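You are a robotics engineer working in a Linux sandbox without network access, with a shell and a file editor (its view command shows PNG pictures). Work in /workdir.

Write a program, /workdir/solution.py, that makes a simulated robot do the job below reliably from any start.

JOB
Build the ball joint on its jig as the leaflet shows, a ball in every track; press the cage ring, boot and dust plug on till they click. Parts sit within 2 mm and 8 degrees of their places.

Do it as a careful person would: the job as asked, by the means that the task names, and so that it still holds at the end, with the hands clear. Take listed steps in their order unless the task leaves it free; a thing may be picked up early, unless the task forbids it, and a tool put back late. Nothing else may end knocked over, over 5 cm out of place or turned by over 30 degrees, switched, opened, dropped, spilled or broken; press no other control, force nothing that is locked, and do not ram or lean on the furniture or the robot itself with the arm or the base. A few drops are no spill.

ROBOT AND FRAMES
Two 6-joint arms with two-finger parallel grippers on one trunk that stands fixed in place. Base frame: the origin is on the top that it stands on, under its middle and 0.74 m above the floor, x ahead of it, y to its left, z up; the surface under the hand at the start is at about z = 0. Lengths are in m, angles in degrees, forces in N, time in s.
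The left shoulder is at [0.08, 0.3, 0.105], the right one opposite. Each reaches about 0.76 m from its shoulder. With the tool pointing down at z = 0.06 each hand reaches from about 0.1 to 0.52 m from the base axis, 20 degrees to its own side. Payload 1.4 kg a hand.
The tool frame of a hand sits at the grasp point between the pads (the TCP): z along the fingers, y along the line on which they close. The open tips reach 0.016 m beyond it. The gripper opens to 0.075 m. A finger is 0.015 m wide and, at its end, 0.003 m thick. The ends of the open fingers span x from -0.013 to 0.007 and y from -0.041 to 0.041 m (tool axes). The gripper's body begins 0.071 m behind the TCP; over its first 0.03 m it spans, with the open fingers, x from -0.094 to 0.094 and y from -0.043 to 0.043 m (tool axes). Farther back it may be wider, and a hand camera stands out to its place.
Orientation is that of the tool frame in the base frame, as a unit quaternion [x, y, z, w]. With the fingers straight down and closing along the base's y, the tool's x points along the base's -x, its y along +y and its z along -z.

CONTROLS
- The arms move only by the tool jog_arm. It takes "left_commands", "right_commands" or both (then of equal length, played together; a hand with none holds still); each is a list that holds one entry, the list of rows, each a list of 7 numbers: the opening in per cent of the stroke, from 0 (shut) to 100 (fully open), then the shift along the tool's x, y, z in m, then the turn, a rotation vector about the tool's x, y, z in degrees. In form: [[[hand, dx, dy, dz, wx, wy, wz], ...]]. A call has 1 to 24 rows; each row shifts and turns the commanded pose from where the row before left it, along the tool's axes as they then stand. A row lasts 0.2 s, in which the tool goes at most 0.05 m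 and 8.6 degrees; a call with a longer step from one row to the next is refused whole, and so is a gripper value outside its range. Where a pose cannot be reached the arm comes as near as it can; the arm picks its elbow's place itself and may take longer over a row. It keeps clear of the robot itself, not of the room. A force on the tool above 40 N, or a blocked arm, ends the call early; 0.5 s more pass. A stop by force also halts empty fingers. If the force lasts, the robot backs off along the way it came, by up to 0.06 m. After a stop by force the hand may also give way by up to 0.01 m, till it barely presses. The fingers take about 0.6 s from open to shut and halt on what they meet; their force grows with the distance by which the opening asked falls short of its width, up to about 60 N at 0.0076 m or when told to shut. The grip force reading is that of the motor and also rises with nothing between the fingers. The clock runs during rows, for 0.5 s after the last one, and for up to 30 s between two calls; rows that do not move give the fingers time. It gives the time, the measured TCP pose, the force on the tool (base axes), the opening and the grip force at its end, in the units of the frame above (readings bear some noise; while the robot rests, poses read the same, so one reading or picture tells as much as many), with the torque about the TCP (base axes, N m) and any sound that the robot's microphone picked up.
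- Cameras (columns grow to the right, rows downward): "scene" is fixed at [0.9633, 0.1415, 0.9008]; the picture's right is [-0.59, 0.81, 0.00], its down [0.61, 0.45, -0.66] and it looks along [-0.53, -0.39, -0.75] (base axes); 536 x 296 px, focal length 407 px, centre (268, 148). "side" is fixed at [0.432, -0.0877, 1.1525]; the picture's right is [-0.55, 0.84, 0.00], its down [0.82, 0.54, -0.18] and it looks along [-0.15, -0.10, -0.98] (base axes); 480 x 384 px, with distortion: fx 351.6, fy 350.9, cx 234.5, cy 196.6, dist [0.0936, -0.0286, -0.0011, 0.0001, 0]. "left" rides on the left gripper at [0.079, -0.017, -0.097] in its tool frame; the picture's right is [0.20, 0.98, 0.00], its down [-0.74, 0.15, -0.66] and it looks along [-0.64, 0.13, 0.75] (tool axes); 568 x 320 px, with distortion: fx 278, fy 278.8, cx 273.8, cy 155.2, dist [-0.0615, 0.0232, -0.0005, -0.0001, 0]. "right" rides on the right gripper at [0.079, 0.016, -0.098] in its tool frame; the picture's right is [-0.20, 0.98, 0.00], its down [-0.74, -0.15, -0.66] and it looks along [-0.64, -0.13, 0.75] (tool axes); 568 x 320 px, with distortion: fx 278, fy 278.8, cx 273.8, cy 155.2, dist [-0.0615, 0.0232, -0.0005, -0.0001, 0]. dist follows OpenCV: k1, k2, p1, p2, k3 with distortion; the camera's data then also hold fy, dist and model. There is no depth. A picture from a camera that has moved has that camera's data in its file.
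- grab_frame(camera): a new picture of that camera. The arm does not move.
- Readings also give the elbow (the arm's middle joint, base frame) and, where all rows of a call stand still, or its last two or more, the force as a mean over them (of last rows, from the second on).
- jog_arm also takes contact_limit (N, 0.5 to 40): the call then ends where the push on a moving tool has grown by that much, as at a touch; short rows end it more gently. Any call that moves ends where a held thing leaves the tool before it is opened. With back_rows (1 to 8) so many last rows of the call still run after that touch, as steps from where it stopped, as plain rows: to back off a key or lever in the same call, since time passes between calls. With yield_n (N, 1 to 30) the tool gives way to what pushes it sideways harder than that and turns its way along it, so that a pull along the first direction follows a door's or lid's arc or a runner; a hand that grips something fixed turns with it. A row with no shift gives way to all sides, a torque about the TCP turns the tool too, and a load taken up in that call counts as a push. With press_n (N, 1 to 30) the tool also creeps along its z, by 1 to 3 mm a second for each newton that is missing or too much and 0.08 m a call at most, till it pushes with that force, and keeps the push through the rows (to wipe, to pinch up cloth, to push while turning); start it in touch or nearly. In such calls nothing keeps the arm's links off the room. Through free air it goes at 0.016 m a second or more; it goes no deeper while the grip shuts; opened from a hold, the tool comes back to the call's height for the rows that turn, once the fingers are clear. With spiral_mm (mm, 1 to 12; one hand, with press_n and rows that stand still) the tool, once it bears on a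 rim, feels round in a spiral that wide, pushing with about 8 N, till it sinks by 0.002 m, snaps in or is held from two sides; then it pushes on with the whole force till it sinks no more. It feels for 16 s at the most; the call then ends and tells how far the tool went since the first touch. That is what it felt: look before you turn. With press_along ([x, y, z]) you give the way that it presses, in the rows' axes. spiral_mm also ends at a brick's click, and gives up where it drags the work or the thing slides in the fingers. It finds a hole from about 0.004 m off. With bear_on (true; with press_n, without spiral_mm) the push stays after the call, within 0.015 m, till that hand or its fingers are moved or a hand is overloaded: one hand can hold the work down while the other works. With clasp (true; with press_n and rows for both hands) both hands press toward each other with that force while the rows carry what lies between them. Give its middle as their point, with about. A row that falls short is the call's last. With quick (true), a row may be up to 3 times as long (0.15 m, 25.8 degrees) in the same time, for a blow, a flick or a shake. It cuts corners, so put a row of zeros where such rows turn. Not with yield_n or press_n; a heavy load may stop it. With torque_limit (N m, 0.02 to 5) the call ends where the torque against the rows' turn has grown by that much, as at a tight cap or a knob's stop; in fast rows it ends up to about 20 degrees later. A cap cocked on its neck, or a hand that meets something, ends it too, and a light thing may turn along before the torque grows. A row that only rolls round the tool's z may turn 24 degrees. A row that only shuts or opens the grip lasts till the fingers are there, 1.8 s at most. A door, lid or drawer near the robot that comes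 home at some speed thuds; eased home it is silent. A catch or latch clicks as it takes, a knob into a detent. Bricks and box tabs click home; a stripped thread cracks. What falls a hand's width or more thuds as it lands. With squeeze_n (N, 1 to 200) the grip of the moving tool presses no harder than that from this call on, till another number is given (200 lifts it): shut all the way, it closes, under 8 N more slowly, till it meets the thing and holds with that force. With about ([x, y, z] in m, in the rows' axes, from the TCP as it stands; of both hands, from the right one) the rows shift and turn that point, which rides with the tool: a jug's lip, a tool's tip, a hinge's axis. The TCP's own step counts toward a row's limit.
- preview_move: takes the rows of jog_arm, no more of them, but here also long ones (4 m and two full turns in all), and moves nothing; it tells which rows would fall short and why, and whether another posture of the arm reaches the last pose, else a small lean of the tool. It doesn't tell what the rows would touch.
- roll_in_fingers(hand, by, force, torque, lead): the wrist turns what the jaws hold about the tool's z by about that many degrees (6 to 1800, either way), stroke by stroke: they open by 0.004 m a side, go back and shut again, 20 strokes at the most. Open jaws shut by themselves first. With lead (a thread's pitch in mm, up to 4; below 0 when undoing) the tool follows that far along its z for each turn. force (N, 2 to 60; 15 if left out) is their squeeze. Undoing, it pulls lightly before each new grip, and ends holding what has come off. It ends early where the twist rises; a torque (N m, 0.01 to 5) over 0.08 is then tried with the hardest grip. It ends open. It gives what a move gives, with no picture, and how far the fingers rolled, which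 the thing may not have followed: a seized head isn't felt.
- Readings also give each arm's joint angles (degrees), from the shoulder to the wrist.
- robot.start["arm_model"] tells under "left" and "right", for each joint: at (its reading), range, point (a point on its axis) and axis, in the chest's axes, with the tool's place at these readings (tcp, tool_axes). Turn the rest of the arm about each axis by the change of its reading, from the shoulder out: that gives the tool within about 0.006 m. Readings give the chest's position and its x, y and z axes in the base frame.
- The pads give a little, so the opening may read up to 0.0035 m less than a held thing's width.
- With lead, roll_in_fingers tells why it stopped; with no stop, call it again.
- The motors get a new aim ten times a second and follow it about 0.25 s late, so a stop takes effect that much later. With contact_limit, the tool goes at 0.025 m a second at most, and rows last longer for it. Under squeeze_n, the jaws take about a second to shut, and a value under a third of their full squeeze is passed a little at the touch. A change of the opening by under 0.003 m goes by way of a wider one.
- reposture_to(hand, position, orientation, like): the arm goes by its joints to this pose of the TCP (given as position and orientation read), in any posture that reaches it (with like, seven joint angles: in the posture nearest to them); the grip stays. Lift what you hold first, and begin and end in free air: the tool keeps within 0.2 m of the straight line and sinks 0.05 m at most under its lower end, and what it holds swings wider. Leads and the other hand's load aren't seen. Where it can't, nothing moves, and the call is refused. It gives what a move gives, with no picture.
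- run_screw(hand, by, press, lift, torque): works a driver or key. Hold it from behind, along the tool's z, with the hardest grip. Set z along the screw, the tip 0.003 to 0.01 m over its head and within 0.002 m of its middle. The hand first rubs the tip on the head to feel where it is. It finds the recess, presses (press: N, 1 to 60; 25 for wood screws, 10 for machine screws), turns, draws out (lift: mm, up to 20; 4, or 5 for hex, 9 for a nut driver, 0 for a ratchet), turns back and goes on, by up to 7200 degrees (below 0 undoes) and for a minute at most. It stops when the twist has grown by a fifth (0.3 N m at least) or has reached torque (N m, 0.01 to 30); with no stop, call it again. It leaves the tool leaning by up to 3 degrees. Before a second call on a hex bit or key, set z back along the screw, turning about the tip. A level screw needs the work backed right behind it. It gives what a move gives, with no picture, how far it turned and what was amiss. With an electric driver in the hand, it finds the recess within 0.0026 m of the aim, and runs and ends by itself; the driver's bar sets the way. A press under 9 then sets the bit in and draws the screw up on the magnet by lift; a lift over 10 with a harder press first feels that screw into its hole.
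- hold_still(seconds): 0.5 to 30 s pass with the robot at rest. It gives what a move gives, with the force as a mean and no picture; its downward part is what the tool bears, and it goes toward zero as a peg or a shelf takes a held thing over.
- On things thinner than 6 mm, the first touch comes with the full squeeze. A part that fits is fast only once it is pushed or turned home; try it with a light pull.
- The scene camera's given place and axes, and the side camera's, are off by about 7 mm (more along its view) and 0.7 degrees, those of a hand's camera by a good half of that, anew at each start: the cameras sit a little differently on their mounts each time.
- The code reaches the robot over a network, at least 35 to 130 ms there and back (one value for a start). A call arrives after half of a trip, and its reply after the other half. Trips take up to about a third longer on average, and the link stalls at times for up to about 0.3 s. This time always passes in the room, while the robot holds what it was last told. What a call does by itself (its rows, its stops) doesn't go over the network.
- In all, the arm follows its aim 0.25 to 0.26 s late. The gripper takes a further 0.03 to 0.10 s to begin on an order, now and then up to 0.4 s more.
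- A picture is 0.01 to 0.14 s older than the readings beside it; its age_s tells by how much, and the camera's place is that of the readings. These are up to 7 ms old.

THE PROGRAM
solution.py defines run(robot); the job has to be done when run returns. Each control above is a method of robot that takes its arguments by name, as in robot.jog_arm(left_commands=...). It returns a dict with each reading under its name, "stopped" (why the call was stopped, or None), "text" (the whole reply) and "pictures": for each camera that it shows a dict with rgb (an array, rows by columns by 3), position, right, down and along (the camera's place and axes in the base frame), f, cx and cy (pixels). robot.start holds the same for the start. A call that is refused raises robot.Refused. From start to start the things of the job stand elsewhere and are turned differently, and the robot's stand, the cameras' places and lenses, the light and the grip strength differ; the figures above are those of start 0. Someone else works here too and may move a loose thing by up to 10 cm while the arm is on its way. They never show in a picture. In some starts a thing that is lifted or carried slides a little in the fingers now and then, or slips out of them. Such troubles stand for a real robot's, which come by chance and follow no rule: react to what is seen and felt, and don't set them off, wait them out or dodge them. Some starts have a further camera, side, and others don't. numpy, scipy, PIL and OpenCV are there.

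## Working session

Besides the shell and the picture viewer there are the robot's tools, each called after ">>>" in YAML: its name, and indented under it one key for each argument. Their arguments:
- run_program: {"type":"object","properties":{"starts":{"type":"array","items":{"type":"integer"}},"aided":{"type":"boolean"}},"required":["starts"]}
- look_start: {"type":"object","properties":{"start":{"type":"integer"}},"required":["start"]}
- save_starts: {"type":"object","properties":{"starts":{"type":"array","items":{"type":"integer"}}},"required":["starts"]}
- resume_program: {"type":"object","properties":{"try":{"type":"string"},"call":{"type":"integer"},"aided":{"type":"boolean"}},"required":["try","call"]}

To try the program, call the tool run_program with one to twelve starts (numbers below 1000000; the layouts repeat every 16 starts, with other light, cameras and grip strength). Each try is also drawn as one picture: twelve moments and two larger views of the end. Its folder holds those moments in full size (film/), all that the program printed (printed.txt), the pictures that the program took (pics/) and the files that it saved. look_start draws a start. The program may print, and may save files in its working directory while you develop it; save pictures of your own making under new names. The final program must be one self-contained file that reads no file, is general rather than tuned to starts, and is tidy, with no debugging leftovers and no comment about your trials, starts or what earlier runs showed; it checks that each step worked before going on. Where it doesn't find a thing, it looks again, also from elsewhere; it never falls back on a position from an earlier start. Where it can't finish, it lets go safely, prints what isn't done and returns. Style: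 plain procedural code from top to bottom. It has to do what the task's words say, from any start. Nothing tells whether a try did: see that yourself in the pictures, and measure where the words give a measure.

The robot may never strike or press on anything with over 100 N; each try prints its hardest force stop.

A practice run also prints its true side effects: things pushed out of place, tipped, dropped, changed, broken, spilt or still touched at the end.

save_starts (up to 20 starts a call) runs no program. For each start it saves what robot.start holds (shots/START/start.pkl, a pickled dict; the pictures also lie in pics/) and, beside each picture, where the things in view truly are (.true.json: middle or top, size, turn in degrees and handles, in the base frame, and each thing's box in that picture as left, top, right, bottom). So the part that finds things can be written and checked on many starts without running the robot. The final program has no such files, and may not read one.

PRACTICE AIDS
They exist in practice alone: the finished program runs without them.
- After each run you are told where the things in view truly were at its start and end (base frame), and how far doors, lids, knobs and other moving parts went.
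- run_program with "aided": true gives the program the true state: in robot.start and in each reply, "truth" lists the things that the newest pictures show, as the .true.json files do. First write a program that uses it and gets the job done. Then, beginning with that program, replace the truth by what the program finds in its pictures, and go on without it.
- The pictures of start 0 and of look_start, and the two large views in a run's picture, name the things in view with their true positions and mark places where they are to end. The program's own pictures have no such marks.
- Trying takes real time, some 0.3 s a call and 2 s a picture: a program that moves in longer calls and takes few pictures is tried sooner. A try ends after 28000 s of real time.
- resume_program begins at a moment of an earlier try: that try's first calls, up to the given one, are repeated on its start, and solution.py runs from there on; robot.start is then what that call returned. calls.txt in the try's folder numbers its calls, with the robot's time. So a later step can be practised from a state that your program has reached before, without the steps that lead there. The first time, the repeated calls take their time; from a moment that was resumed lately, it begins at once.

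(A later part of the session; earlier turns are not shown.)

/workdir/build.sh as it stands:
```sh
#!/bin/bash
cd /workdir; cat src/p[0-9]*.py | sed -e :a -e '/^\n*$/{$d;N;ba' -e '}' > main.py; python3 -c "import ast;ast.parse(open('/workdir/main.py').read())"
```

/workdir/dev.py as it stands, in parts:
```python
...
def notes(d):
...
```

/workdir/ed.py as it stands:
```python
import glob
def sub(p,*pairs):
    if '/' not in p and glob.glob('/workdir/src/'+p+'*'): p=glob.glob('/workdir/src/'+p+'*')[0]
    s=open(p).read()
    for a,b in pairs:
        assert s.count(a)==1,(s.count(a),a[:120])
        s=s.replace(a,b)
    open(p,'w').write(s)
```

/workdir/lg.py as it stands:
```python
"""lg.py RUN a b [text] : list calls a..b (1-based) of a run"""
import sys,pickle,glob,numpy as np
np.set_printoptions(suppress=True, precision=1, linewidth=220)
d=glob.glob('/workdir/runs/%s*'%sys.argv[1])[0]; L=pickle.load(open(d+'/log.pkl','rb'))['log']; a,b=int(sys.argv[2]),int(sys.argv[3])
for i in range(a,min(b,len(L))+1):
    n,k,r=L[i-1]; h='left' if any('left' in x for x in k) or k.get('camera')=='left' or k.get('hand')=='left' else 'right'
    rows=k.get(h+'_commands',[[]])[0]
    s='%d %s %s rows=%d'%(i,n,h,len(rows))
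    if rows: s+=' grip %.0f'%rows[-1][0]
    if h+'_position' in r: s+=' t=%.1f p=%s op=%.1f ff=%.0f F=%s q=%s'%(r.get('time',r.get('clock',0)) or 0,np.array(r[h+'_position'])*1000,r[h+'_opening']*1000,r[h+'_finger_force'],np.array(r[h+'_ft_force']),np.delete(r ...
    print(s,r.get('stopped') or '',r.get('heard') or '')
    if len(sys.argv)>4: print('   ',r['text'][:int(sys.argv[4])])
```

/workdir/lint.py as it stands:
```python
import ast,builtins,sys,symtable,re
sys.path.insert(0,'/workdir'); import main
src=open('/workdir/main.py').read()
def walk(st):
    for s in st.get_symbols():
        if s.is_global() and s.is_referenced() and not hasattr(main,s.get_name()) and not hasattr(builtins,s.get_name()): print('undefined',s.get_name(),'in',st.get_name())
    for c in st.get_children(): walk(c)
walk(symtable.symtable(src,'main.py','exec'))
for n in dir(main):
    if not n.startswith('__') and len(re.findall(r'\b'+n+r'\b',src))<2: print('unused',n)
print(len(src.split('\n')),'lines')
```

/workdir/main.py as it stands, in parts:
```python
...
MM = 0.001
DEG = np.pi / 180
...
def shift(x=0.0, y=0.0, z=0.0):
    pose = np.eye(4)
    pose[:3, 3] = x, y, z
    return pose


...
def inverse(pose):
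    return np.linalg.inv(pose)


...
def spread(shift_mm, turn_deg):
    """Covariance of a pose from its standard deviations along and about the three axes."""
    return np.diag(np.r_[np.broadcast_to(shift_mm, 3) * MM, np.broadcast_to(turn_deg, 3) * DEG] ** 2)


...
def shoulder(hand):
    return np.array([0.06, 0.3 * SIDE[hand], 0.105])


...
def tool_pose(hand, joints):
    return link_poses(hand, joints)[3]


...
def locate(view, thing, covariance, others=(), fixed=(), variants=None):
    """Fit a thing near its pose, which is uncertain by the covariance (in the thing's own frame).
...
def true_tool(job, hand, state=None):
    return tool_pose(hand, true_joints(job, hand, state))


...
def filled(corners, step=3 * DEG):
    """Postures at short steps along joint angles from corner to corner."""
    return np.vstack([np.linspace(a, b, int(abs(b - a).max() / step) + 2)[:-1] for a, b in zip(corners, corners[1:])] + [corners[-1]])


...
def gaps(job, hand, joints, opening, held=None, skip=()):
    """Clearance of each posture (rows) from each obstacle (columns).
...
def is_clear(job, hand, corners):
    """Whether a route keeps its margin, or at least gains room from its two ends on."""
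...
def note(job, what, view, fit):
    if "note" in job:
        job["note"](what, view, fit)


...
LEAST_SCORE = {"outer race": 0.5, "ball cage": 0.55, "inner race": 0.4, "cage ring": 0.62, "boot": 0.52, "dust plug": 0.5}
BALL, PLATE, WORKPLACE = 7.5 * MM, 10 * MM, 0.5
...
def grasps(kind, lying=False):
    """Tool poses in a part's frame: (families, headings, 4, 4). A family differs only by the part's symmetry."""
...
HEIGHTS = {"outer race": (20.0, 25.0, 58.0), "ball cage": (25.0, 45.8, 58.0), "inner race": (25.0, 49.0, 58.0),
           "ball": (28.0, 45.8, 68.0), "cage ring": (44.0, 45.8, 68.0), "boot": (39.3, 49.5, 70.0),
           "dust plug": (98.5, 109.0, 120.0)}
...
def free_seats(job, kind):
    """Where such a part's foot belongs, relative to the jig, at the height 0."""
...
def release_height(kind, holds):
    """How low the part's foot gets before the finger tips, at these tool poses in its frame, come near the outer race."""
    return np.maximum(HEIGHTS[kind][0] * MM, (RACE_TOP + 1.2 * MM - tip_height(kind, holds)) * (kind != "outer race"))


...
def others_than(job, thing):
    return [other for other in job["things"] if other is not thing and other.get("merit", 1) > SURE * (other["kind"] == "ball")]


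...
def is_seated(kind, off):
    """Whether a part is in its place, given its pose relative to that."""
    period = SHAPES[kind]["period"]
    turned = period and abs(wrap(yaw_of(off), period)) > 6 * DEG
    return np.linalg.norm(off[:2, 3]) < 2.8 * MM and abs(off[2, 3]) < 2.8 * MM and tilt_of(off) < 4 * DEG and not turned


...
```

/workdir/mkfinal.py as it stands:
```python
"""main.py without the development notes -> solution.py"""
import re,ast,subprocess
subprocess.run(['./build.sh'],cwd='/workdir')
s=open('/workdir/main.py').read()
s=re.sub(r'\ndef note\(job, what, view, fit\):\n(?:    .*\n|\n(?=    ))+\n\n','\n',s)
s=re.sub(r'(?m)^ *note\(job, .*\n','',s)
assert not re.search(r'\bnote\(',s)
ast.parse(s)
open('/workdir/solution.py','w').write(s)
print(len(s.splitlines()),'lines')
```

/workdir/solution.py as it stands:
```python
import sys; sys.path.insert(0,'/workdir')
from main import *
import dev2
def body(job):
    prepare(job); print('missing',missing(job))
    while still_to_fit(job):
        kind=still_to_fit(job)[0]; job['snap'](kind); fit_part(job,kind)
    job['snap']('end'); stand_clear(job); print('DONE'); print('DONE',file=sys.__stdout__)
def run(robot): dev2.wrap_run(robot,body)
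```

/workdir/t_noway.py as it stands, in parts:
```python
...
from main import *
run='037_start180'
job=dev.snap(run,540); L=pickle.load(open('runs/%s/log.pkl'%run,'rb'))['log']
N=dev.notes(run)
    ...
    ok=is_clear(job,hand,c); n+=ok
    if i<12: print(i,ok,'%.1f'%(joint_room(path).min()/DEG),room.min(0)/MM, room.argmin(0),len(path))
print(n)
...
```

```bash
cd /workdir; c() { sed -n "$2,$3p" runs/038_start$1/out.txt | cut -c1-175; echo ----; }; c 246 20 60; c 246 104 135; c 254 145 153; c 258 60 70
```

```text
39 #17 jig 0.69 267 [269.64 170.72  -0.16] y0.7 t0.1 
39 #18 ball 5.0 1.17 0 [217.96 188.08  10.  ] y0.0 t0.0 TRUE c [231. 188.  18.] d [-13.04   0.08  -0.5 ] yaw 9.0 tilt 0
39     ball at [217.94 188.06  10.  ] 
40     pad margin 4.3 
41     shut on ball 14.4 tips 0.2 
43 #19 held ball 0.00 0 [217.59 191.29  25.43] y0.2 t1.1 TRUE c [230. 192.  33.] d [-12.35  -0.84  -0.07] yaw 9.0 tilt 12
57 #20 jig 0.81 221 [268.81 169.27  -0.03] y0.6 t0.4 
57 #21 ball 2.1 0.72 0 [293.12 119.86   9.63] y0.0 t0.0 TRUE c [306. 120.  18.] d [-12.88  -0.14  -0.87] yaw 9.0 tilt 0
57 #22 observe race205,472:0.20 cage415,50:0.15 plug303,403:0.23 b366,114:0.50 b354,319:0.50 boot311,36:0.26 b398,-159:0.50 b377,-235:0.01 race163,127:0.22 b103,128:0.48 b222,
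trying again: the ball is not where it was seen
64 #23 jig 0.85 252 [268.67 171.61  -0.24] y0.6 t0.1 
64 #24 ball 3.2 1.01 0 [315.09 200.69   9.96] y0.0 t0.0 TRUE c [330. 200.  18.] d [-14.91   0.69  -0.54] yaw 16.0 tilt 0
64     ball at [315.08 200.67  10.  ] 
66 #25 jig 0.83 254 [268.63 169.87  -0.13] y0.6 t0.1 
66 #26 ball 5.5 1.18 0 [315.96 200.92  10.33] y0.0 t0.0 TRUE c [330. 200.  18.] d [-14.04   0.92  -0.17] yaw 16.0 tilt 0
66     ball at [315.7  200.94  10.01] 
70 #27 jig 0.85 257 [269.25 170.66  -0.32] y0.6 t0.1 
70 #28 ball 4.5 1.18 0 [315.91 201.11  10.13] y0.0 t0.0 TRUE c [330. 200.  18.] d [-14.09   1.11  -0.37] yaw 16.0 tilt 0
70     ball at [315.83 201.08  10.01] 
71     pad margin 5.9 
72     shut on ball 13.7 tips 0.6 
74 #29 held ball 0.00 0 [311.6  202.71  22.76] y-0.7 t0.5 TRUE c [326. 201.  30.] d [-14.39   1.64   0.26] yaw 16.0 tilt 13
91 #30 jig 0.80 424 [268.94 170.46   0.28] y0.7 t0.2 
91 #31 ball -4.1 0.31 0 [231.45 173.85  23.95] y0.0 t0.0 TRUE c [306. 120.  18.] d [-74.55  53.85  13.45] yaw 9.0 tilt 0
91 #32 observe race204,472:0.20 cage415,51:0.15 plug302,404:0.23 b364,111:0.50 b354,319:0.50 boot311,36:0.26 b398,-158:0.50 b378,-235:0.01 race163,127:0.22 b103,127:0.48 b203,
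trying again: the ball is not where it was seen
99 #33 jig 0.84 257 [268.78 170.23  -0.33] y0.6 t0.2 
99 #34 ball 5.5 1.15 0 [294.4  120.24   8.46] y0.0 t0.0 TRUE c [306. 120.  18.] d [-11.6    0.24  -2.04] yaw 9.0 tilt 0
99     ball at [293.29 120.66  10.  ] 
101 #35 jig 0.83 276 [268.72 169.53   0.14] y0.6 t0.2 
101 #36 ball 6.0 1.26 0 [292.96 120.67   9.77] y0.0 t0.0 TRUE c [306. 120.  18.] d [-13.04   0.67  -0.73] yaw 9.0 tilt 0
101     ball at [292.95 120.71  10.  ] 
108 #37 jig 0.84 297 [269.24 170.92  -0.55] y0.6 t0.1 
108 #38 ball 2.7 1.22 0 [292.99 120.77   9.99] y0.0 t0.0 TRUE c [306. 120.  18.] d [-13.01   0.77  -0.51] yaw 9.0 tilt 0
108     ball at [292.96 120.75  10.  ] 
109     pad margin 5.5 
110     shut on ball 14.0 tips 0.9 
112 #39 held ball 0.00 0 [292.39 123.81  20.92] y-0.1 t0.6 TRUE c [304. 123.  28.] d [-11.57   0.75   0.42] yaw 9.0 tilt 1
missing []
SNAP 122 outer race clock 221
126 #40 outer race 0.72 368 [202.82 474.63   0.64] y8.0 t0.6 TRUE c [220. 473.  13.] d [-17.14   1.5    0.64] yaw 7.0 tilt 0
----
207 #72 observe plug303,404:0.23 b364,108:0.50 b354,319:0.50 boot311,36:0.26 b398,-159:0.50 b377,-235:0.01 b103,127:0.50 b296,-93:0.00 b151,15:0.50 ring393,164:0.24 b352,258:0
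212 #73 inner race 0.42 192 [162.47 127.22   1.09] y24.2 t1.3 TRUE c [176. 129.  17.] d [-13.18  -1.62   1.08] yaw 24.0 tilt 0
214 #74 inner race 0.44 190 [162.93 129.26  -0.23] y23.9 t1.0 TRUE c [176. 129.  17.] d [-12.78   0.35  -0.23] yaw 24.0 tilt 0
216 #75 inner race 0.46 182 [163.72 129.22   0.25] y23.8 t0.6 TRUE c [176. 129.  17.] d [-12.14   0.32   0.25] yaw 24.0 tilt 0
217     shut on inner race 29.2 tips 23.1 
219 #76 held inner race 0.54 152 [164.48 130.86  16.89] y24.0 t0.7 TRUE c [175. 131.  34.] d [-10.43  -0.31  -0.11] yaw 24.0 tilt 0
225 #77 held inner race 0.58 147 [272.23 170.98  57.73] y1.5 t0.2 TRUE c [285. 170.  74.] d [-12.8    0.92   0.73] yaw 1.0 tilt 1
225 #78 jig 0.75 575 [269.87 171.22   0.14] y0.5 t0.2 
228 #79 held inner race 0.58 147 [268.99 170.44  53.33] y0.5 t0.2 TRUE c [282. 169.  71.] d [-13.03   1.38  -0.67] yaw -1.0 tilt 1
228 #80 jig 0.75 589 [269.33 171.76  -0.68] y0.8 t0.0 
228  off [-0.36 -1.09 53.92] -0.3 tilt 0.2 
230 #81 held inner race 0.59 125 [268.23 170.58  26.16] y0.7 t0.2 TRUE c [283. 170.  42.] d [-14.72   0.55   1.16] yaw 0.0 tilt 1
230 #82 jig 0.78 593 [268.74 169.75  -0.61] y0.5 t0.3 
230  down [-0.58  0.72 26.71] 0.1 tilt 0.3 of 24.0  
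234 #83 held inner race 0.57 120 [268.51 171.9   26.75] y0.4 t0.5 TRUE c [283. 170.  42.] d [-14.55   1.76   1.75] yaw -1.0 tilt 1
234 #84 jig 0.77 590 [269.09 170.45  -0.48] y0.6 t0.1 
234  down [-0.6   1.43 27.14] -0.2 tilt 0.6 of 24.0  
239 #85 held inner race 0.58 122 [268.8  171.54  26.82] y0.2 t0.7 TRUE c [283. 170.  42.] d [-14.18   1.33   1.82] yaw 0.0 tilt 1
239 #86 jig 0.79 589 [269.23 170.36  -0.23] y0.6 t0.1 
239  down [-0.44  1.15 27.02] -0.4 tilt 0.8 of 24.0  
244 #87 held inner race 0.56 127 [268.93 171.2   27.51] y1.0 t0.9 TRUE c [283. 170.  42.] d [-13.93   0.98   2.51] yaw 0.0 tilt 0
244 #88 jig 0.78 593 [269.43 170.44   0.65] y0.6 t0.2 
244  down [-0.49  0.74 26.92] 0.4 tilt 1.0 of 24.0  
trying again: the inner race does not go in
249 #89 held inner race 0.58 147 [271.31 169.2   57.8 ] y0.5 t0.1 TRUE c [284. 169.  74.] d [-12.73   0.19   0.8 ] yaw 0.0 tilt 1
249 #90 jig 0.70 563 [269.59 170.81  -0.04] y0.6 t0.1 
252 #91 held inner race 0.59 147 [268.36 171.53  51.81] y1.1 t0.2 TRUE c [281. 171.  68.] d [-12.63   0.48   0.81] yaw 0.0 tilt 1
252 #92 jig 0.75 571 [269.51 170.84  -0.15] y0.6 t0.1 
252  off [-1.11  0.75 51.93] 0.5 tilt 0.2 
254 #93 held inner race 0.55 123 [268.86 170.97  26.46] y0.7 t0.4 TRUE c [283. 170.  42.] d [-14.23   1.03   1.46] yaw 0.0 tilt 1
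254 #94 jig 0.78 588 [269.   170.61  -0.21] y0.7 t0.1 
254  down [-0.19  0.34 26.66] -0.0 tilt 0.4 of 24.0  
----
266 #95 tracks [0.1] 
271 #96 jig 0.67 825 [ 213.49 -180.38   -0.19] y-15.6 t0.4 
271 #97 tracks [0.52] 
SNAP 271 ball clock 228
277 #98 ball -2.2 0.75 0 [ 299.01 -362.44    3.67] y0.0 t0.0 TRUE c [ 429. -347.   18.] d [-129.99  -15.44   -6.83] yaw -8.0 tilt 0
277 #99 observe ring294,-50:0.25 boot164,-358:0.29 plug343,-221:0.22 b462,-295:0.50 b468,-244:0.50 b437,-356:0.50 b343,-550:0.50 b579,-376:0.08 b515,-469:0.01 b84,-373:0.03 b2
trying again: the ball is not where it was seen
282 #100 ball 3.0 1.14 0 [ 473.71 -239.42    0.66] y0.0 t0.0 TRUE c [ 481. -233.    8.] d [-7.29 -6.42  0.16] yaw 25.0 tilt 0
282     ball at [ 474.06 -239.66   -0.  ] 
----
109 #38 mounted outer race 0.72 342 [292.18 267.9   19.99] y-0.2 t0.2 TRUE c [283. 270.  33.] d [ 9.14 -2.07 -0.01] yaw 0.0 tilt 0
SNAP 109 ball cage clock 220
113 #39 observe race421,566:0.09 b315,413:0.50 ring377,134:0.23 b293,115:0.50 cage168,212:0.04 plug145,401:0.22 boot400,21:0.16 b437,-108:0.25 b179,77:0.17 b284,477:0.50 b398,
117 #40 observe race421,566:0.09 b315,413:0.50 ring377,134:0.23 b292,112:0.50 plug145,401:0.22 boot400,21:0.16 b437,-108:0.32 b177,78:0.35 b284,477:0.50 b398,522:0.12 b430,-14
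121 #41 ball cage 0.71 258 [165.48 209.12   0.49] y19.3 t0.5 TRUE c [160. 213.   9.] d [ 5.56 -3.85  0.74] yaw 20.0 tilt 0
123 #42 ball cage 0.72 252 [165.84 209.04   0.13] y19.3 t0.8 TRUE c [160. 213.   9.] d [ 5.92 -3.87  0.38] yaw 20.0 tilt 0
trying again: the left arm fell short
132 #43 ball cage 0.71 256 [166.94 209.51   0.1 ] y19.3 t0.9 TRUE c [160. 213.   9.] d [ 6.97 -3.34  0.34] yaw 20.0 tilt 0
134 #44 ball cage 0.74 254 [166.86 210.57   0.09] y19.4 t0.6 TRUE c [160. 213.   9.] d [ 6.9  -2.35  0.34] yaw 20.0 tilt 0
136 #45 ball cage 0.75 255 [166.83 211.01  -0.18] y19.2 t0.3 TRUE c [160. 213.   9.] d [ 6.88 -1.98  0.07] yaw 20.0 tilt 0
137     shut on ball cage 54.8 tips 7.3 
----
```

```bash
cd /workdir; python3 lg.py 038_start260 499 531 0 | grep -v "^ *$" | cut -c1-170; sed -e "s/037_start180/038_start260/; s/dev.snap(run,540)/dev.snap(run,605)/; s/N\[163\]/N[184]/; s/L\[487\]/L[511]/" t_noway.py | sed -n '1,/^print(n)/p' > t_noway2.py; python3 t_noway2.py | cut -c1-150 | grep -v "^  *[0-9]*\.[0-9]*\] \[" | head -40
```

```text
499 jog_arm left rows=1 grip 38 t=563.6 p=[202.6 110.3 121.5] op=29.1 ff=0 F=[ 1.6 -3.2  2.4] q=[ 60.1 -10.  113.9  74.3  84.9 -91.8]  
500 preview_move left rows=24 grip 38  
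501 jog_arm left rows=3 grip 38 t=565.8 p=[203.4 111.4 160.7] op=29.1 ff=0 F=[-2.7  3.  -4.1] q=[ 59.8  -9.1 104.1  83.6  84.9 -92.1]  
502 jog_arm left rows=9 grip 38 t=568.2 p=[  7.7 170.8 114.7] op=29.1 ff=0 F=[ 0.7 -4.5  3.1] q=[123.9 -28.9 127.7  76.9  87.5 -54.7]  
503 jog_arm left rows=7 grip 38 t=570.2 p=[-33.3  99.2  73.2] op=29.1 ff=0 F=[1.7 1.4 2. ] q=[137.  -10.4 129.7  61.5 104.4 -80.8]  
504 grab_frame left rows=0  
505 jog_arm left rows=3 grip 38 t=571.6 p=[-25.3  89.7  55.1] op=29.1 ff=0 F=[-2.3  1.7  0.6] q=[134.1  -9.4 133.3  55.8 104.9 -84. ]  
506 grab_frame left rows=0  
507 jog_arm left rows=4 grip 38 t=573.5 p=[-23.8  89.9  35.8] op=29.1 ff=0 F=[1.1 0.5 2.4] q=[133.4  -8.  136.6  50.7 104.3 -84.3]  
508 grab_frame left rows=0  
509 jog_arm left rows=1 grip 0 t=574.8 p=[-23.5  89.6  35.6] op=14.6 ff=60 F=[-0.8  1.5  0.4] q=[133.3  -8.  136.6  50.8 104.1 -84.9]  
510 jog_arm left rows=3 grip 0 t=576.1 p=[-22.9  89.6  49.8] op=14.6 ff=60 F=[-1.   1.2 -4.1] q=[133.1  -9.6 134.5  54.4 104.2 -85. ]  
511 grab_frame left rows=0  
512 jog_arm left rows=6 grip 0 t=578.0 p=[-21.6  90.5  87.5] op=14.6 ff=60 F=[-0.7  0.7 -3.8] q=[133.  -12.5 127.8  63.9 104.2 -85.1]  
513 jog_arm left rows=3 grip 0 t=581.6 p=[-22.   90.2  87.7] op=14.6 ff=60 F=[-0.8  0.9 -2.1] q=[133.  -12.5 127.8  63.9 104.1 -85.1]  
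514 jog_arm left rows=3 grip 0 t=584.5 p=[-22.8  89.9  87.8] op=14.6 ff=60 F=[-0.2 -0.7 -0.2] q=[133.1 -12.5 127.8  63.8 104.1 -85.1]  
515 preview_move left rows=24 grip 0  
516 jog_arm left rows=1 grip 0 t=585.5 p=[-23.1  90.2  94.2] op=14.6 ff=60 F=[-1.8  1.1 -3.8] q=[132.9 -12.7 126.4  65.5 103.7 -85.3]  
517 jog_arm left rows=6 grip 0 t=587.3 p=[-36.4 152.5  92.3] op=14.6 ff=60 F=[-5.4 -3.3  1.8] q=[148.3 -14.4 128.2  71.7 103.  -60.7]  
518 jog_arm left rows=1 grip 0 t=588.0 p=[-36.8 151.4  84.8] op=14.6 ff=60 F=[ 1.8 -1.   2.3] q=[148.7 -13.8 129.8  69.5 103.7 -60.3]  
519 jog_arm left rows=8 grip 0 t=590.2 p=[-37.4 152.4  36.2] op=14.6 ff=60 F=[-0.9  2.1  2.6] q=[148.3  -9.8 138.1  57.5 102.9 -60.8]  
520 jog_arm left rows=1 grip 0 t=591.0 p=[-36.8 149.6  34.5] op=14.6 ff=59 F=[-2.8  1.4  5.4] q=[148.1  -9.3 138.3  56.7 103.6 -61. ]  
521 jog_arm left rows=1 grip 0 t=591.7 p=[-36.4 149.2  34.8] op=14.6 ff=60 F=[0.2 2.  2.1] q=[148.1  -9.3 138.3  56.8 103.7 -61.1]  
522 jog_arm left rows=1 grip 28 t=592.7 p=[-35.9 149.1  34.8] op=20.5 ff=0 F=[-0.4  0.8  1.5] q=[147.9  -9.3 138.3  56.8 103.7 -61.1]  
523 jog_arm left rows=7 grip 28 t=594.7 p=[-34.2 148.8  74.8] op=20.5 ff=0 F=[-1.2  0.4 -3.7] q=[147.7 -12.8 131.5  67.4 103.9 -61.2]  
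524 jog_arm left rows=3 grip 28 t=596.0 p=[-34.3 148.9  74.9] op=20.5 ff=0 F=[ 0.   0.1 -3.4] q=[147.8 -12.8 131.4  67.4 103.9 -61.2]  
525 jog_arm left rows=1 grip 38 t=597.1 p=[-34.4 148.6  75. ] op=28.5 ff=0 F=[-0.4  0.9 -2.1] q=[147.7 -12.8 131.4  67.4 103.9 -61.3]  
526 preview_move left rows=24 grip 38  
527 jog_arm left rows=3 grip 38 t=598.4 p=[-33.6 147.8 112. ] op=28.5 ff=0 F=[-0.5  1.  -3.9] q=[147.3 -14.5 124.1  76.3 103.9 -61.6]  
528 jog_arm left rows=17 grip 38 t=602.4 p=[-34.6 166.5 116. ] op=28.5 ff=0 F=[-0.6 -0.9  2.3] q=[124.6 -30.2 128.   67.6  97.6  33.7]  
529 jog_arm left rows=3 grip 38 t=603.5 p=[-34.  164.2  77.8] op=28.5 ff=0 F=[-3.3 -0.8  3. ] q=[124.6 -30.3 136.7  58.8  98.4  34. ]  
530 grab_frame left rows=0  
531 jog_arm left rows=3 grip 38 t=605.1 p=[-35.  154.5  55.3] op=28.5 ff=0 F=[-0.4  3.7  0.9] q=[122.7 -26.9 140.2  52.2  97.5  31.7]  
[[515.66 515.66 515.66 515.66 515.66 515.66]]
[-44.5  -16.63 110.29  72.38  85.17 -19.21] [ 71.33  -9.18 110.93  77.27 104.97 -93.8 ]
start [[ 104.27   86.47  288.34  443.97  656.    134.49  211.08   69.73   82.78 4180.71  286.42  320.21  343.03  355.28  322.71  292.87  309.74  565.7
   702.64  196.82]]
goal [[ 172.97   79.02  104.4   218.47  418.    131.02  130.53  150.69  143.87 3887.76   70.52   76.81   76.81   76.81   76.81   10.22   76.81  407.23
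   405.73  206.9 ]]
0 True 10.7 [  80.35   77.99  104.4   218.47  390.    129.99  130.53   69.73   82.78 3887.76   70.52   76.81   76.81   76.81   75.89   10.22   76.42  
  405.73  163.58] [21 23 39 39 30 23 39  0  0 39 39 39 39 39 37 39 38 39 38 14 37 36 37  0 38 36 39 39 19] 40
1 True 10.7 [  80.35   77.99  104.4   218.47  390.    129.99  130.53   69.73   82.78 3887.76   70.52   76.81   76.81   76.81   75.89   10.22   76.42  
  405.73  163.58] [22 24 40 40 31 24 40  1  0 40 40 40 40 40 38 40 39 40 39 15 38 37 38  0 39 37 40 40 20] 42
2 True 10.7 [  80.35   77.99  104.4   218.47  390.    129.99  130.53   69.73   82.78 3887.76   70.52   76.81   76.81   76.81   75.89   10.22   76.42  
  405.73  163.58] [22 24 40 40 31 24 40  1  0 40 40 40 40 40 38 40 39 40 39 15 38 37 38  0 39 37 40 40 20] 42
3 True 10.7 [  80.35   77.99  104.4   218.47  390.    129.99  130.53   69.73   82.78 3887.76   70.52   76.81   76.81   76.81   75.89   10.22   76.42  
  405.73  163.58] [22 24 40 40 31 24 40  1  0 40 40 40 40 40 38 40 39 40 39 15 38 37 38  0 39 37 40 40 20] 42
4 True 10.7 [  80.35   77.99  104.4   218.47  390.    129.99  130.53   69.73   82.78 3887.76   70.52   76.81   76.81   76.81   75.89   10.22   76.42  
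  405.73  163.58] [22 24 40 40 31 24 40  1  0 40 40 40 40 40 38 40 39 40 39 15 38 37 38  0 39 37 40 40 20] 42
5 True 10.7 [  80.35   77.99  104.4   218.47  390.    129.99  130.53   69.73   82.78 3887.76   70.52   76.81   76.81   76.81   75.89   10.22   76.42  
  405.73  163.58] [22 24 40 40 31 24 40  1  0 40 40 40 40 40 38 40 39 40 39 15 38 37 38  0 39 37 40 40 20] 42
6 True 10.7 [  80.35   77.99  104.4   218.47  390.    129.99  130.53   69.73   82.78 3887.76   70.52   76.81   76.81   76.81   75.89   10.22   76.42  
  405.73  163.58] [22 24 40 40 31 24 40  1  0 40 40 40 40 40 38 40 39 40 39 15 38 37 38  0 39 37 40 40 20] 42
7 True 6.5 [  95.35   79.02  104.4   218.47  390.    131.02  130.53   69.73   82.78 3887.76   70.52   76.81   76.81   76.81   76.81   10.22   76.81  4
  405.73  173.58] [23 43 43 43 32 43 43  0  0 43 43 43 43 43 43 43 43 43 43 16 43 43 43  0 43 43 43 43 21] 44
8 True 10.7 [  88.46   77.99  104.4   218.47  394.    129.99  130.53   69.73   82.78 3887.76   70.52   76.81   76.81   76.81   75.8    10.14   76.3   
  405.73  159.7 ] [19 31 41 41 31 31 41  4  4 41 41 41 41 41 39 40 40 41 40 10 39 38 39  0 40 37 41 41 21] 42
9 True 10.7 [  78.92   77.99  104.4   218.47  386.    129.99  130.53   69.73   82.78 3887.76   70.52   76.81   76.81   76.81   76.02   10.22   76.64  
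  405.73  173.33] [24 15 41 36 31 15 41  0  0 41 40 41 41 41 38 40 40 41 40 18 39 38 39  0 40 39 41 41 17] 42
10 True 10.7 [  90.55   77.99   95.87  218.47  410.    129.99  113.66   69.73   82.78 3887.76   69.96   74.99   76.81   76.81   76.81    9.48   76.14 
  405.73  162.89] [15 54 39 64 28 54 46 35  9 64 59 54 64 64 64 58 58 39 64 10 54 54 54  0 57 29 39 64 17] 65
11 True 10.7 [  78.26   75.29  104.4   218.47  386.    129.99  130.53   69.73   82.78 3887.76   70.52   76.81   76.81   76.81   76.02   10.22   76.65 
  405.73  178.87] [18 25 64 59 54 15 64  0  0 64 63 64 64 64 61 63 63 64 63 41 62 61 62 10 63 62 64 64 49] 65
50
```

```bash
cd /workdir; cat > t_absent.py <<'EOF'
import sys, glob, pickle, numpy as np, dev, main as M
from main import *
from multiprocessing import Pool
NEXT={'outer race':'ball cage','ball cage':'inner race','cage ring':'boot','boot':'dust plug'}
def one(d):
    out=[]; N=dev.notes(d)
    for i,(what,v,fit) in enumerate(N):
        if what.startswith('mounted '):
            k=what[8:]
            if fit is not None: out.append(('there',k,fit['score'],fit['points'],d[-3:],i))
            k=NEXT.get(k)
        elif what.startswith('tracks') and sum(t['kind']=='ball' and t['place']=='jig' for t in v['things'])==6: k='cage ring'
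        else: continue
        if k is None: continue
        job={'things':v['things']}
        pose=v['jig']@free_seats(job,k)[0]@shift(z=HEIGHTS[k][0]*MM)
        thing={'kind':k,'pose':pose,'place':'jig'}
        f=locate(dev.fat(v,M),thing,spread((1,1,2),(1,1,3)),others_than(job,thing))
        if f is not None: out.append(('absent' if is_seated(k,inverse(pose)@f['pose']) else 'absent-off',k,f['score'],f['points'],d[-3:],i))
    return out
if __name__=='__main__':
    R=sum(Pool(4).map(one,sorted(glob.glob('runs/03[578]_start*'))),[])
    for k in LEAST_SCORE:
        for w in ('there','absent','absent-off'):
            A=np.sort([r[2] for r in R if r[:2]==(w,k)])
            if len(A): print(k,LEAST_SCORE[k],w,len(A),A[:6] if w=='there' else A[::-1][:6],'med %.2f'%np.median(A))
EOF
python3 t_absent.py; grep -h "down \[" runs/03[578]_start*/out.txt | grep "of 24.0" | awk -F'[][]' '{split($2,a," "); print a[3]}' | sort -n | tr '\n' ' '; echo;  grep -h "down \[" runs/03[578]_start*/out.txt | grep "of 19.0" | awk -F'[][]' '{split($2,a," "); print a[3]}' | sort -n | tr '\n' ' '
```

```text
outer race 0.5 there 35 [0.67 0.67 0.67 0.67 0.67 0.68] med 0.70
ball cage 0.55 there 36 [0.49 0.52 0.57 0.58 0.59 0.6 ] med 0.64
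ball cage 0.55 absent 7 [0.27 0.25 0.24 0.24 0.23 0.23] med 0.24
ball cage 0.55 absent-off 28 [0.31 0.31 0.3  0.3  0.3  0.29] med 0.27
inner race 0.4 there 35 [0.57 0.58 0.58 0.59 0.59 0.61] med 0.66
inner race 0.4 absent 13 [0.19 0.18 0.15 0.15 0.15 0.13] med 0.12
inner race 0.4 absent-off 23 [0.2  0.17 0.16 0.16 0.16 0.15] med 0.12
cage ring 0.62 there 34 [0.72 0.74 0.74 0.75 0.75 0.75] med 0.77
cage ring 0.62 absent 34 [0.34 0.32 0.32 0.31 0.3  0.3 ] med 0.27
cage ring 0.62 absent-off 21 [0.35 0.35 0.34 0.34 0.33 0.33] med 0.27
boot 0.52 there 34 [0.7  0.73 0.74 0.74 0.74 0.75] med 0.78
boot 0.52 absent 29 [0.34 0.31 0.3  0.28 0.24 0.23] med 0.21
boot 0.52 absent-off 5 [0.22 0.2  0.2  0.18 0.18] med 0.20
dust plug 0.5 there 34 [0.66 0.68 0.68 0.68 0.69 0.69] med 0.72
dust plug 0.5 absent 15 [0.37 0.35 0.34 0.33 0.33 0.32] med 0.32
dust plug 0.5 absent-off 19 [0.38 0.36 0.36 0.35 0.35 0.34] med 0.31
25.53 25.56 25.64 25.8 25.85 26.1 26.12 26.34 26.42 26.48 26.56 26.6 26.66 26.71 26.92 26.99 27.02 27.14 27.84 28.12 28.24 
19.46 19.74 19.87 19.9 19.93 19.96 20.03 20.08 20.11 20.12 20.13 20.21 20.23 20.25 20.27 20.27 20.27 20.28 20.31 20.37 20.38 20.39 20.41 20.42 20.43 20.52 20.53 20.55 20.63 20.69 20.71 20.72 20.78 21.08 21.49 21.71 21.79 22.17 22.72 22.73 23.3 23.73 23.74 24.06 24.17 24.57 24.58 24.64 24.74 
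```

```bash
cd /workdir; sed -i "s/'right'/'left'/g" t_noway2.py; sed -i "s/room.min(0)\/MM, room.argmin(0),len(path)/room.min(0)[:10]\/MM/; s/if i<12/if i<14/" t_noway2.py; python3 t_noway2.py | cut -c1-150
```

```text
[[515.66 515.66 515.66 515.66 515.66 515.66]
 [ 57.69  29.18  66.15  81.06  74.66 103.43]
 [ 80.4   31.    63.33  83.05 105.54 -99.7 ]]
[133.1  -12.8  129.16  64.96 104.64 -85.38] [ 57.97  29.86  64.69  82.01  75.39 103.41]
start [[  39.66   11.5   288.34   90.96  218.     63.5    39.95  122.7    28.69 3742.2   235.25  262.87  250.74  262.59  296.1   234.13  285.49  127.6
   435.55  398.43]]
goal [[ 172.97   79.02  122.38  128.47  268.    129.04  200.45  186.96  168.85 3891.68   70.52   76.81   76.81   76.81   76.81   10.22   76.81  428.83
   345.05  206.9 ]]
0 False 6.0 [  31.84   11.5    89.58   90.96  218.     63.5   -66.78   85.     17.08 3742.2 ]
1 False 6.0 [  31.84   11.5    89.58   90.96  218.     63.5   -66.78   85.     17.08 3742.2 ]
2 False 6.0 [  31.84   11.5    89.58   90.96  218.     63.5   -66.78   85.     17.08 3742.2 ]
3 False 6.0 [  36.48   11.5    89.74   90.95  214.     63.5   -63.94   84.66   21.63 3742.2 ]
4 False 6.0 [  39.66   11.5    90.32   90.94  210.     63.5   -54.19   82.14   28.69 3742.2 ]
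5 False 6.0 [  39.66   11.5    90.89   90.93  210.     63.5   -55.58   80.76   28.69 3742.2 ]
6 False 6.0 [  39.66   11.5    89.91   90.93  210.     63.5   -47.55   80.47   28.69 3742.2 ]
7 False 3.1 [  39.66   11.5   101.46   90.94  214.     63.5   -40.87   74.07   28.69 3742.2 ]
8 False 6.0 [  29.04   11.5   108.15   90.96  218.     63.5   -19.11   85.     20.18 3742.2 ]
9 False 6.0 [  38.73   11.5    21.69   90.96  218.     63.5   -56.66   85.     22.82 3742.2 ]
10 False 6.0 [  28.34   11.5   121.79   53.26  180.     63.5   -19.4    85.     20.22 3742.2 ]
11 False 6.0 [  39.66   11.5    11.9    90.96  218.     63.5   -60.77   85.     28.69 3731.78]
12 False 6.0 [  31.43   11.5    56.71   90.96  218.     63.5   -59.    122.7    13.1  3742.2 ]
13 False 6.0 [  31.43   11.5    56.71   90.96  218.     63.5   -59.    122.7    13.1  3742.2 ]
0
```

```bash
cd /workdir; cat >> t_noway2.py <<'EOF'
for t in ([-28,126,78,90],[-25,120,82,90],[-33,128,80,90]):
    tuck=lambda j: np.r_[j[0],np.array(t)*DEG,j[5]]
    for c in ([start,tuck(start),tuck(goal),goal],[start,tuck(start),np.r_[goal[0],tuck(start)[1:]],goal]):
        room=gaps(job,hand,filled(c),job[hand]['opening'],plug); print(t,is_clear(job,hand,c),room.min(0)[:10]/MM,tool_pose(hand,tuck(start))[:3,3]/MM)
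tr=np.array([[137,-10.4,129.7,61.5,104.4,-80.8],[123.9,-28.9,127.7,76.9,87.5,-54.7],[59.8,-9.1,104.1,83.6,84.9,-92.1]])*DEG
for c in ([start,*tr,goal],[start,*tr[1:],goal],[start,*tr[1:2],goal]):
    room=gaps(job,hand,filled(c),job[hand]['opening'],plug); print(is_clear(job,hand,c),room.min(0)[:10]/MM)
EOF
python3 t_noway2.py | tail -9 | cut -c1-150
```

```text
[-28, 126, 78, 90] False [  39.66   11.5   122.38   46.66  150.     63.5    39.95   10.74   28.69 3742.2 ] [-17.47 153.03 123.55]
[-28, 126, 78, 90] True [  39.66   11.5   121.82   48.13  150.     63.5    39.95   67.92   28.69 3742.2 ] [-17.47 153.03 123.55]
[-25, 120, 82, 90] True [  39.66   11.5   122.38   58.93  162.     63.5    35.96   24.05   28.69 3742.2 ] [-21.91 148.28 142.63]
[-25, 120, 82, 90] True [  39.66   11.5   121.8    58.93  162.     63.5    36.11   70.32   28.69 3742.2 ] [-21.91 148.28 142.63]
[-33, 128, 80, 90] False [  39.66   11.5   122.38   26.7   130.     63.5    39.95    2.91   28.69 3742.2 ] [ -5.62 165.68 125.23]
[-33, 128, 80, 90] True [  39.66   11.5   121.88   27.22  130.     63.5    39.95   62.33   28.69 3742.2 ] [ -5.62 165.68 125.23]
False [  39.66    0.54  121.17   63.87  150.     52.54   35.54   81.54   28.69 3728.96]
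True [  39.66   11.5   121.17   63.87  150.     63.5    33.12   81.54   28.69 3742.2 ]
False [  39.66   11.5   100.36   66.1   150.     63.5    -0.8    49.97   28.69 3742.2 ]
```

```bash
cd /workdir; cat > tmp/e2.py <<'EOF'
from ed import sub
sub('p07',('''    for part in (0.4, 1.0) if effort else ():
        swing = np.eye(6)[0] * part * (goal - start)
        yield from ([start, start + swing, goal], [start, goal - swing, goal])
    trail = job[hand]["trail"][::-1][:10]
    for count in range(2, len(trail) + 1 if effort else 0):
        yield [start, *trail[:count], goal]
''','''    if not effort:
        return
    for part in (0.4, 1.0):
        swing = np.eye(6)[0] * part * (goal - start)
        yield from ([start, start + swing, goal], [start, goal - swing, goal])
    for roll in (start[5], goal[5]):
        yield [start, np.r_[start[0], DRAWN_IN, roll], np.r_[goal[0], DRAWN_IN, roll], goal]
    trail = job[hand]["trail"][::-1][:10]
    for count in range(2, len(trail) + 1):
        yield from ([start, *trail[1:count], goal], [start, *trail[:count], goal])
'''),("straight, raised, in a swing, back the way it came, or by a detour.","straight, raised, swung, drawn in, retraced, or by a detour."),
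("MARGIN = 0.012\n","MARGIN = 0.012\nDRAWN_IN = np.array([-25, 120, 82, 90]) * DEG\n"))
sub('p09',('''BALL, PLATE, WORKPLACE''','''LEAST_IN_PLACE = {"outer race": 0.42, "ball cage": 0.39, "inner race": 0.33, "cage ring": 0.52, "boot": 0.47, "dust plug": 0.45}
BALL, PLATE, WORKPLACE'''))
sub('p11',('''fit["score"] > LEAST_SCORE[thing["kind"]] - 0.05''','''fit["score"] > LEAST_IN_PLACE[thing["kind"]]'''),
('''def dead_band(job, hand):
    """How far above or below its aim the joints' friction may leave the tool."""
    return np.linalg.norm((true_tool(job, hand)[:3, 3] - shoulder(hand))[:2]) * 0.8 * DEG


''',''))
sub('p06',('''def settle(job''','''def dead_band(job, hand):
    """How far above or below its aim the joints' friction may leave the tool."""
    return np.linalg.norm((true_tool(job, hand)[:3, 3] - shoulder(hand))[:2]) * 0.8 * DEG


def settle(job'''),("max(4 * MM, 0.75 * too_high[-3])","max(4 * MM, dead_band(job, hand), 0.75 * too_high[-3])"))
sub('p12',('''fit["score"] > LEAST_SCORE[kind] - 0.05''','''fit["score"] > LEAST_IN_PLACE[kind]'''),
("loose + 1.7 * MM)","loose + min(0.4 * (meets - loose), 4 * MM))"))
EOF
PYTHONPATH=. python3 tmp/e2.py; ./build.sh; python3 lint.py; python3 t_noway2.py | tail -10 | head -1; python3 - <<'EOF'
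from main import *
for k in ('outer race','ball cage','inner race'):
    g=grasps(k); l=release_height(k,g); print(k,l[:,0]/MM)
EOF
```

```text
undefined x in top
undefined y in top
undefined rim in top
2537 lines
2
outer race [20. 20. 20. 20. 20. 20. 20. 20. 20. 20. 20. 20. 20. 20. 20. 20. 20. 20.]
ball cage [39.         39.         39.         39.         39.         39.
 39.         39.         39.00871557 39.01736482 39.0258819  39.03420201
 39.04226183 39.05       39.05735764 39.06427876 39.07071068]
inner race [25. 25. 25. 25. 25. 25. 25. 25. 25. 25. 25. 25. 25. 25. 25. 25. 25. 25.
 25.]
```

```bash
cd /workdir; cat > tmp/e3.py <<'EOF'
from ed import sub
sub('p12',("loose + min(0.4 * (meets - loose), 4 * MM))",'loose + (4.0 if kind == "inner race" else 1.7) * MM)'))
EOF
PYTHONPATH=. python3 tmp/e3.py; ./build.sh; python3 lint.py; python3 mkfinal.py; grep -c "note(" solution.py; grep -n "note(" solution.py; wc -l solution.py; python3 -c "import ast;ast.parse(open('solution.py').read())"; awk 'length>150' solution.py | wc -l; cp solution.py tmp/final_039.py; rm -rf tmp/src_039; cp -r src tmp/src_039
```

```text
undefined x in top
undefined y in top
undefined rim in top
2537 lines
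2511 lines
0
2511 solution.py
2
```

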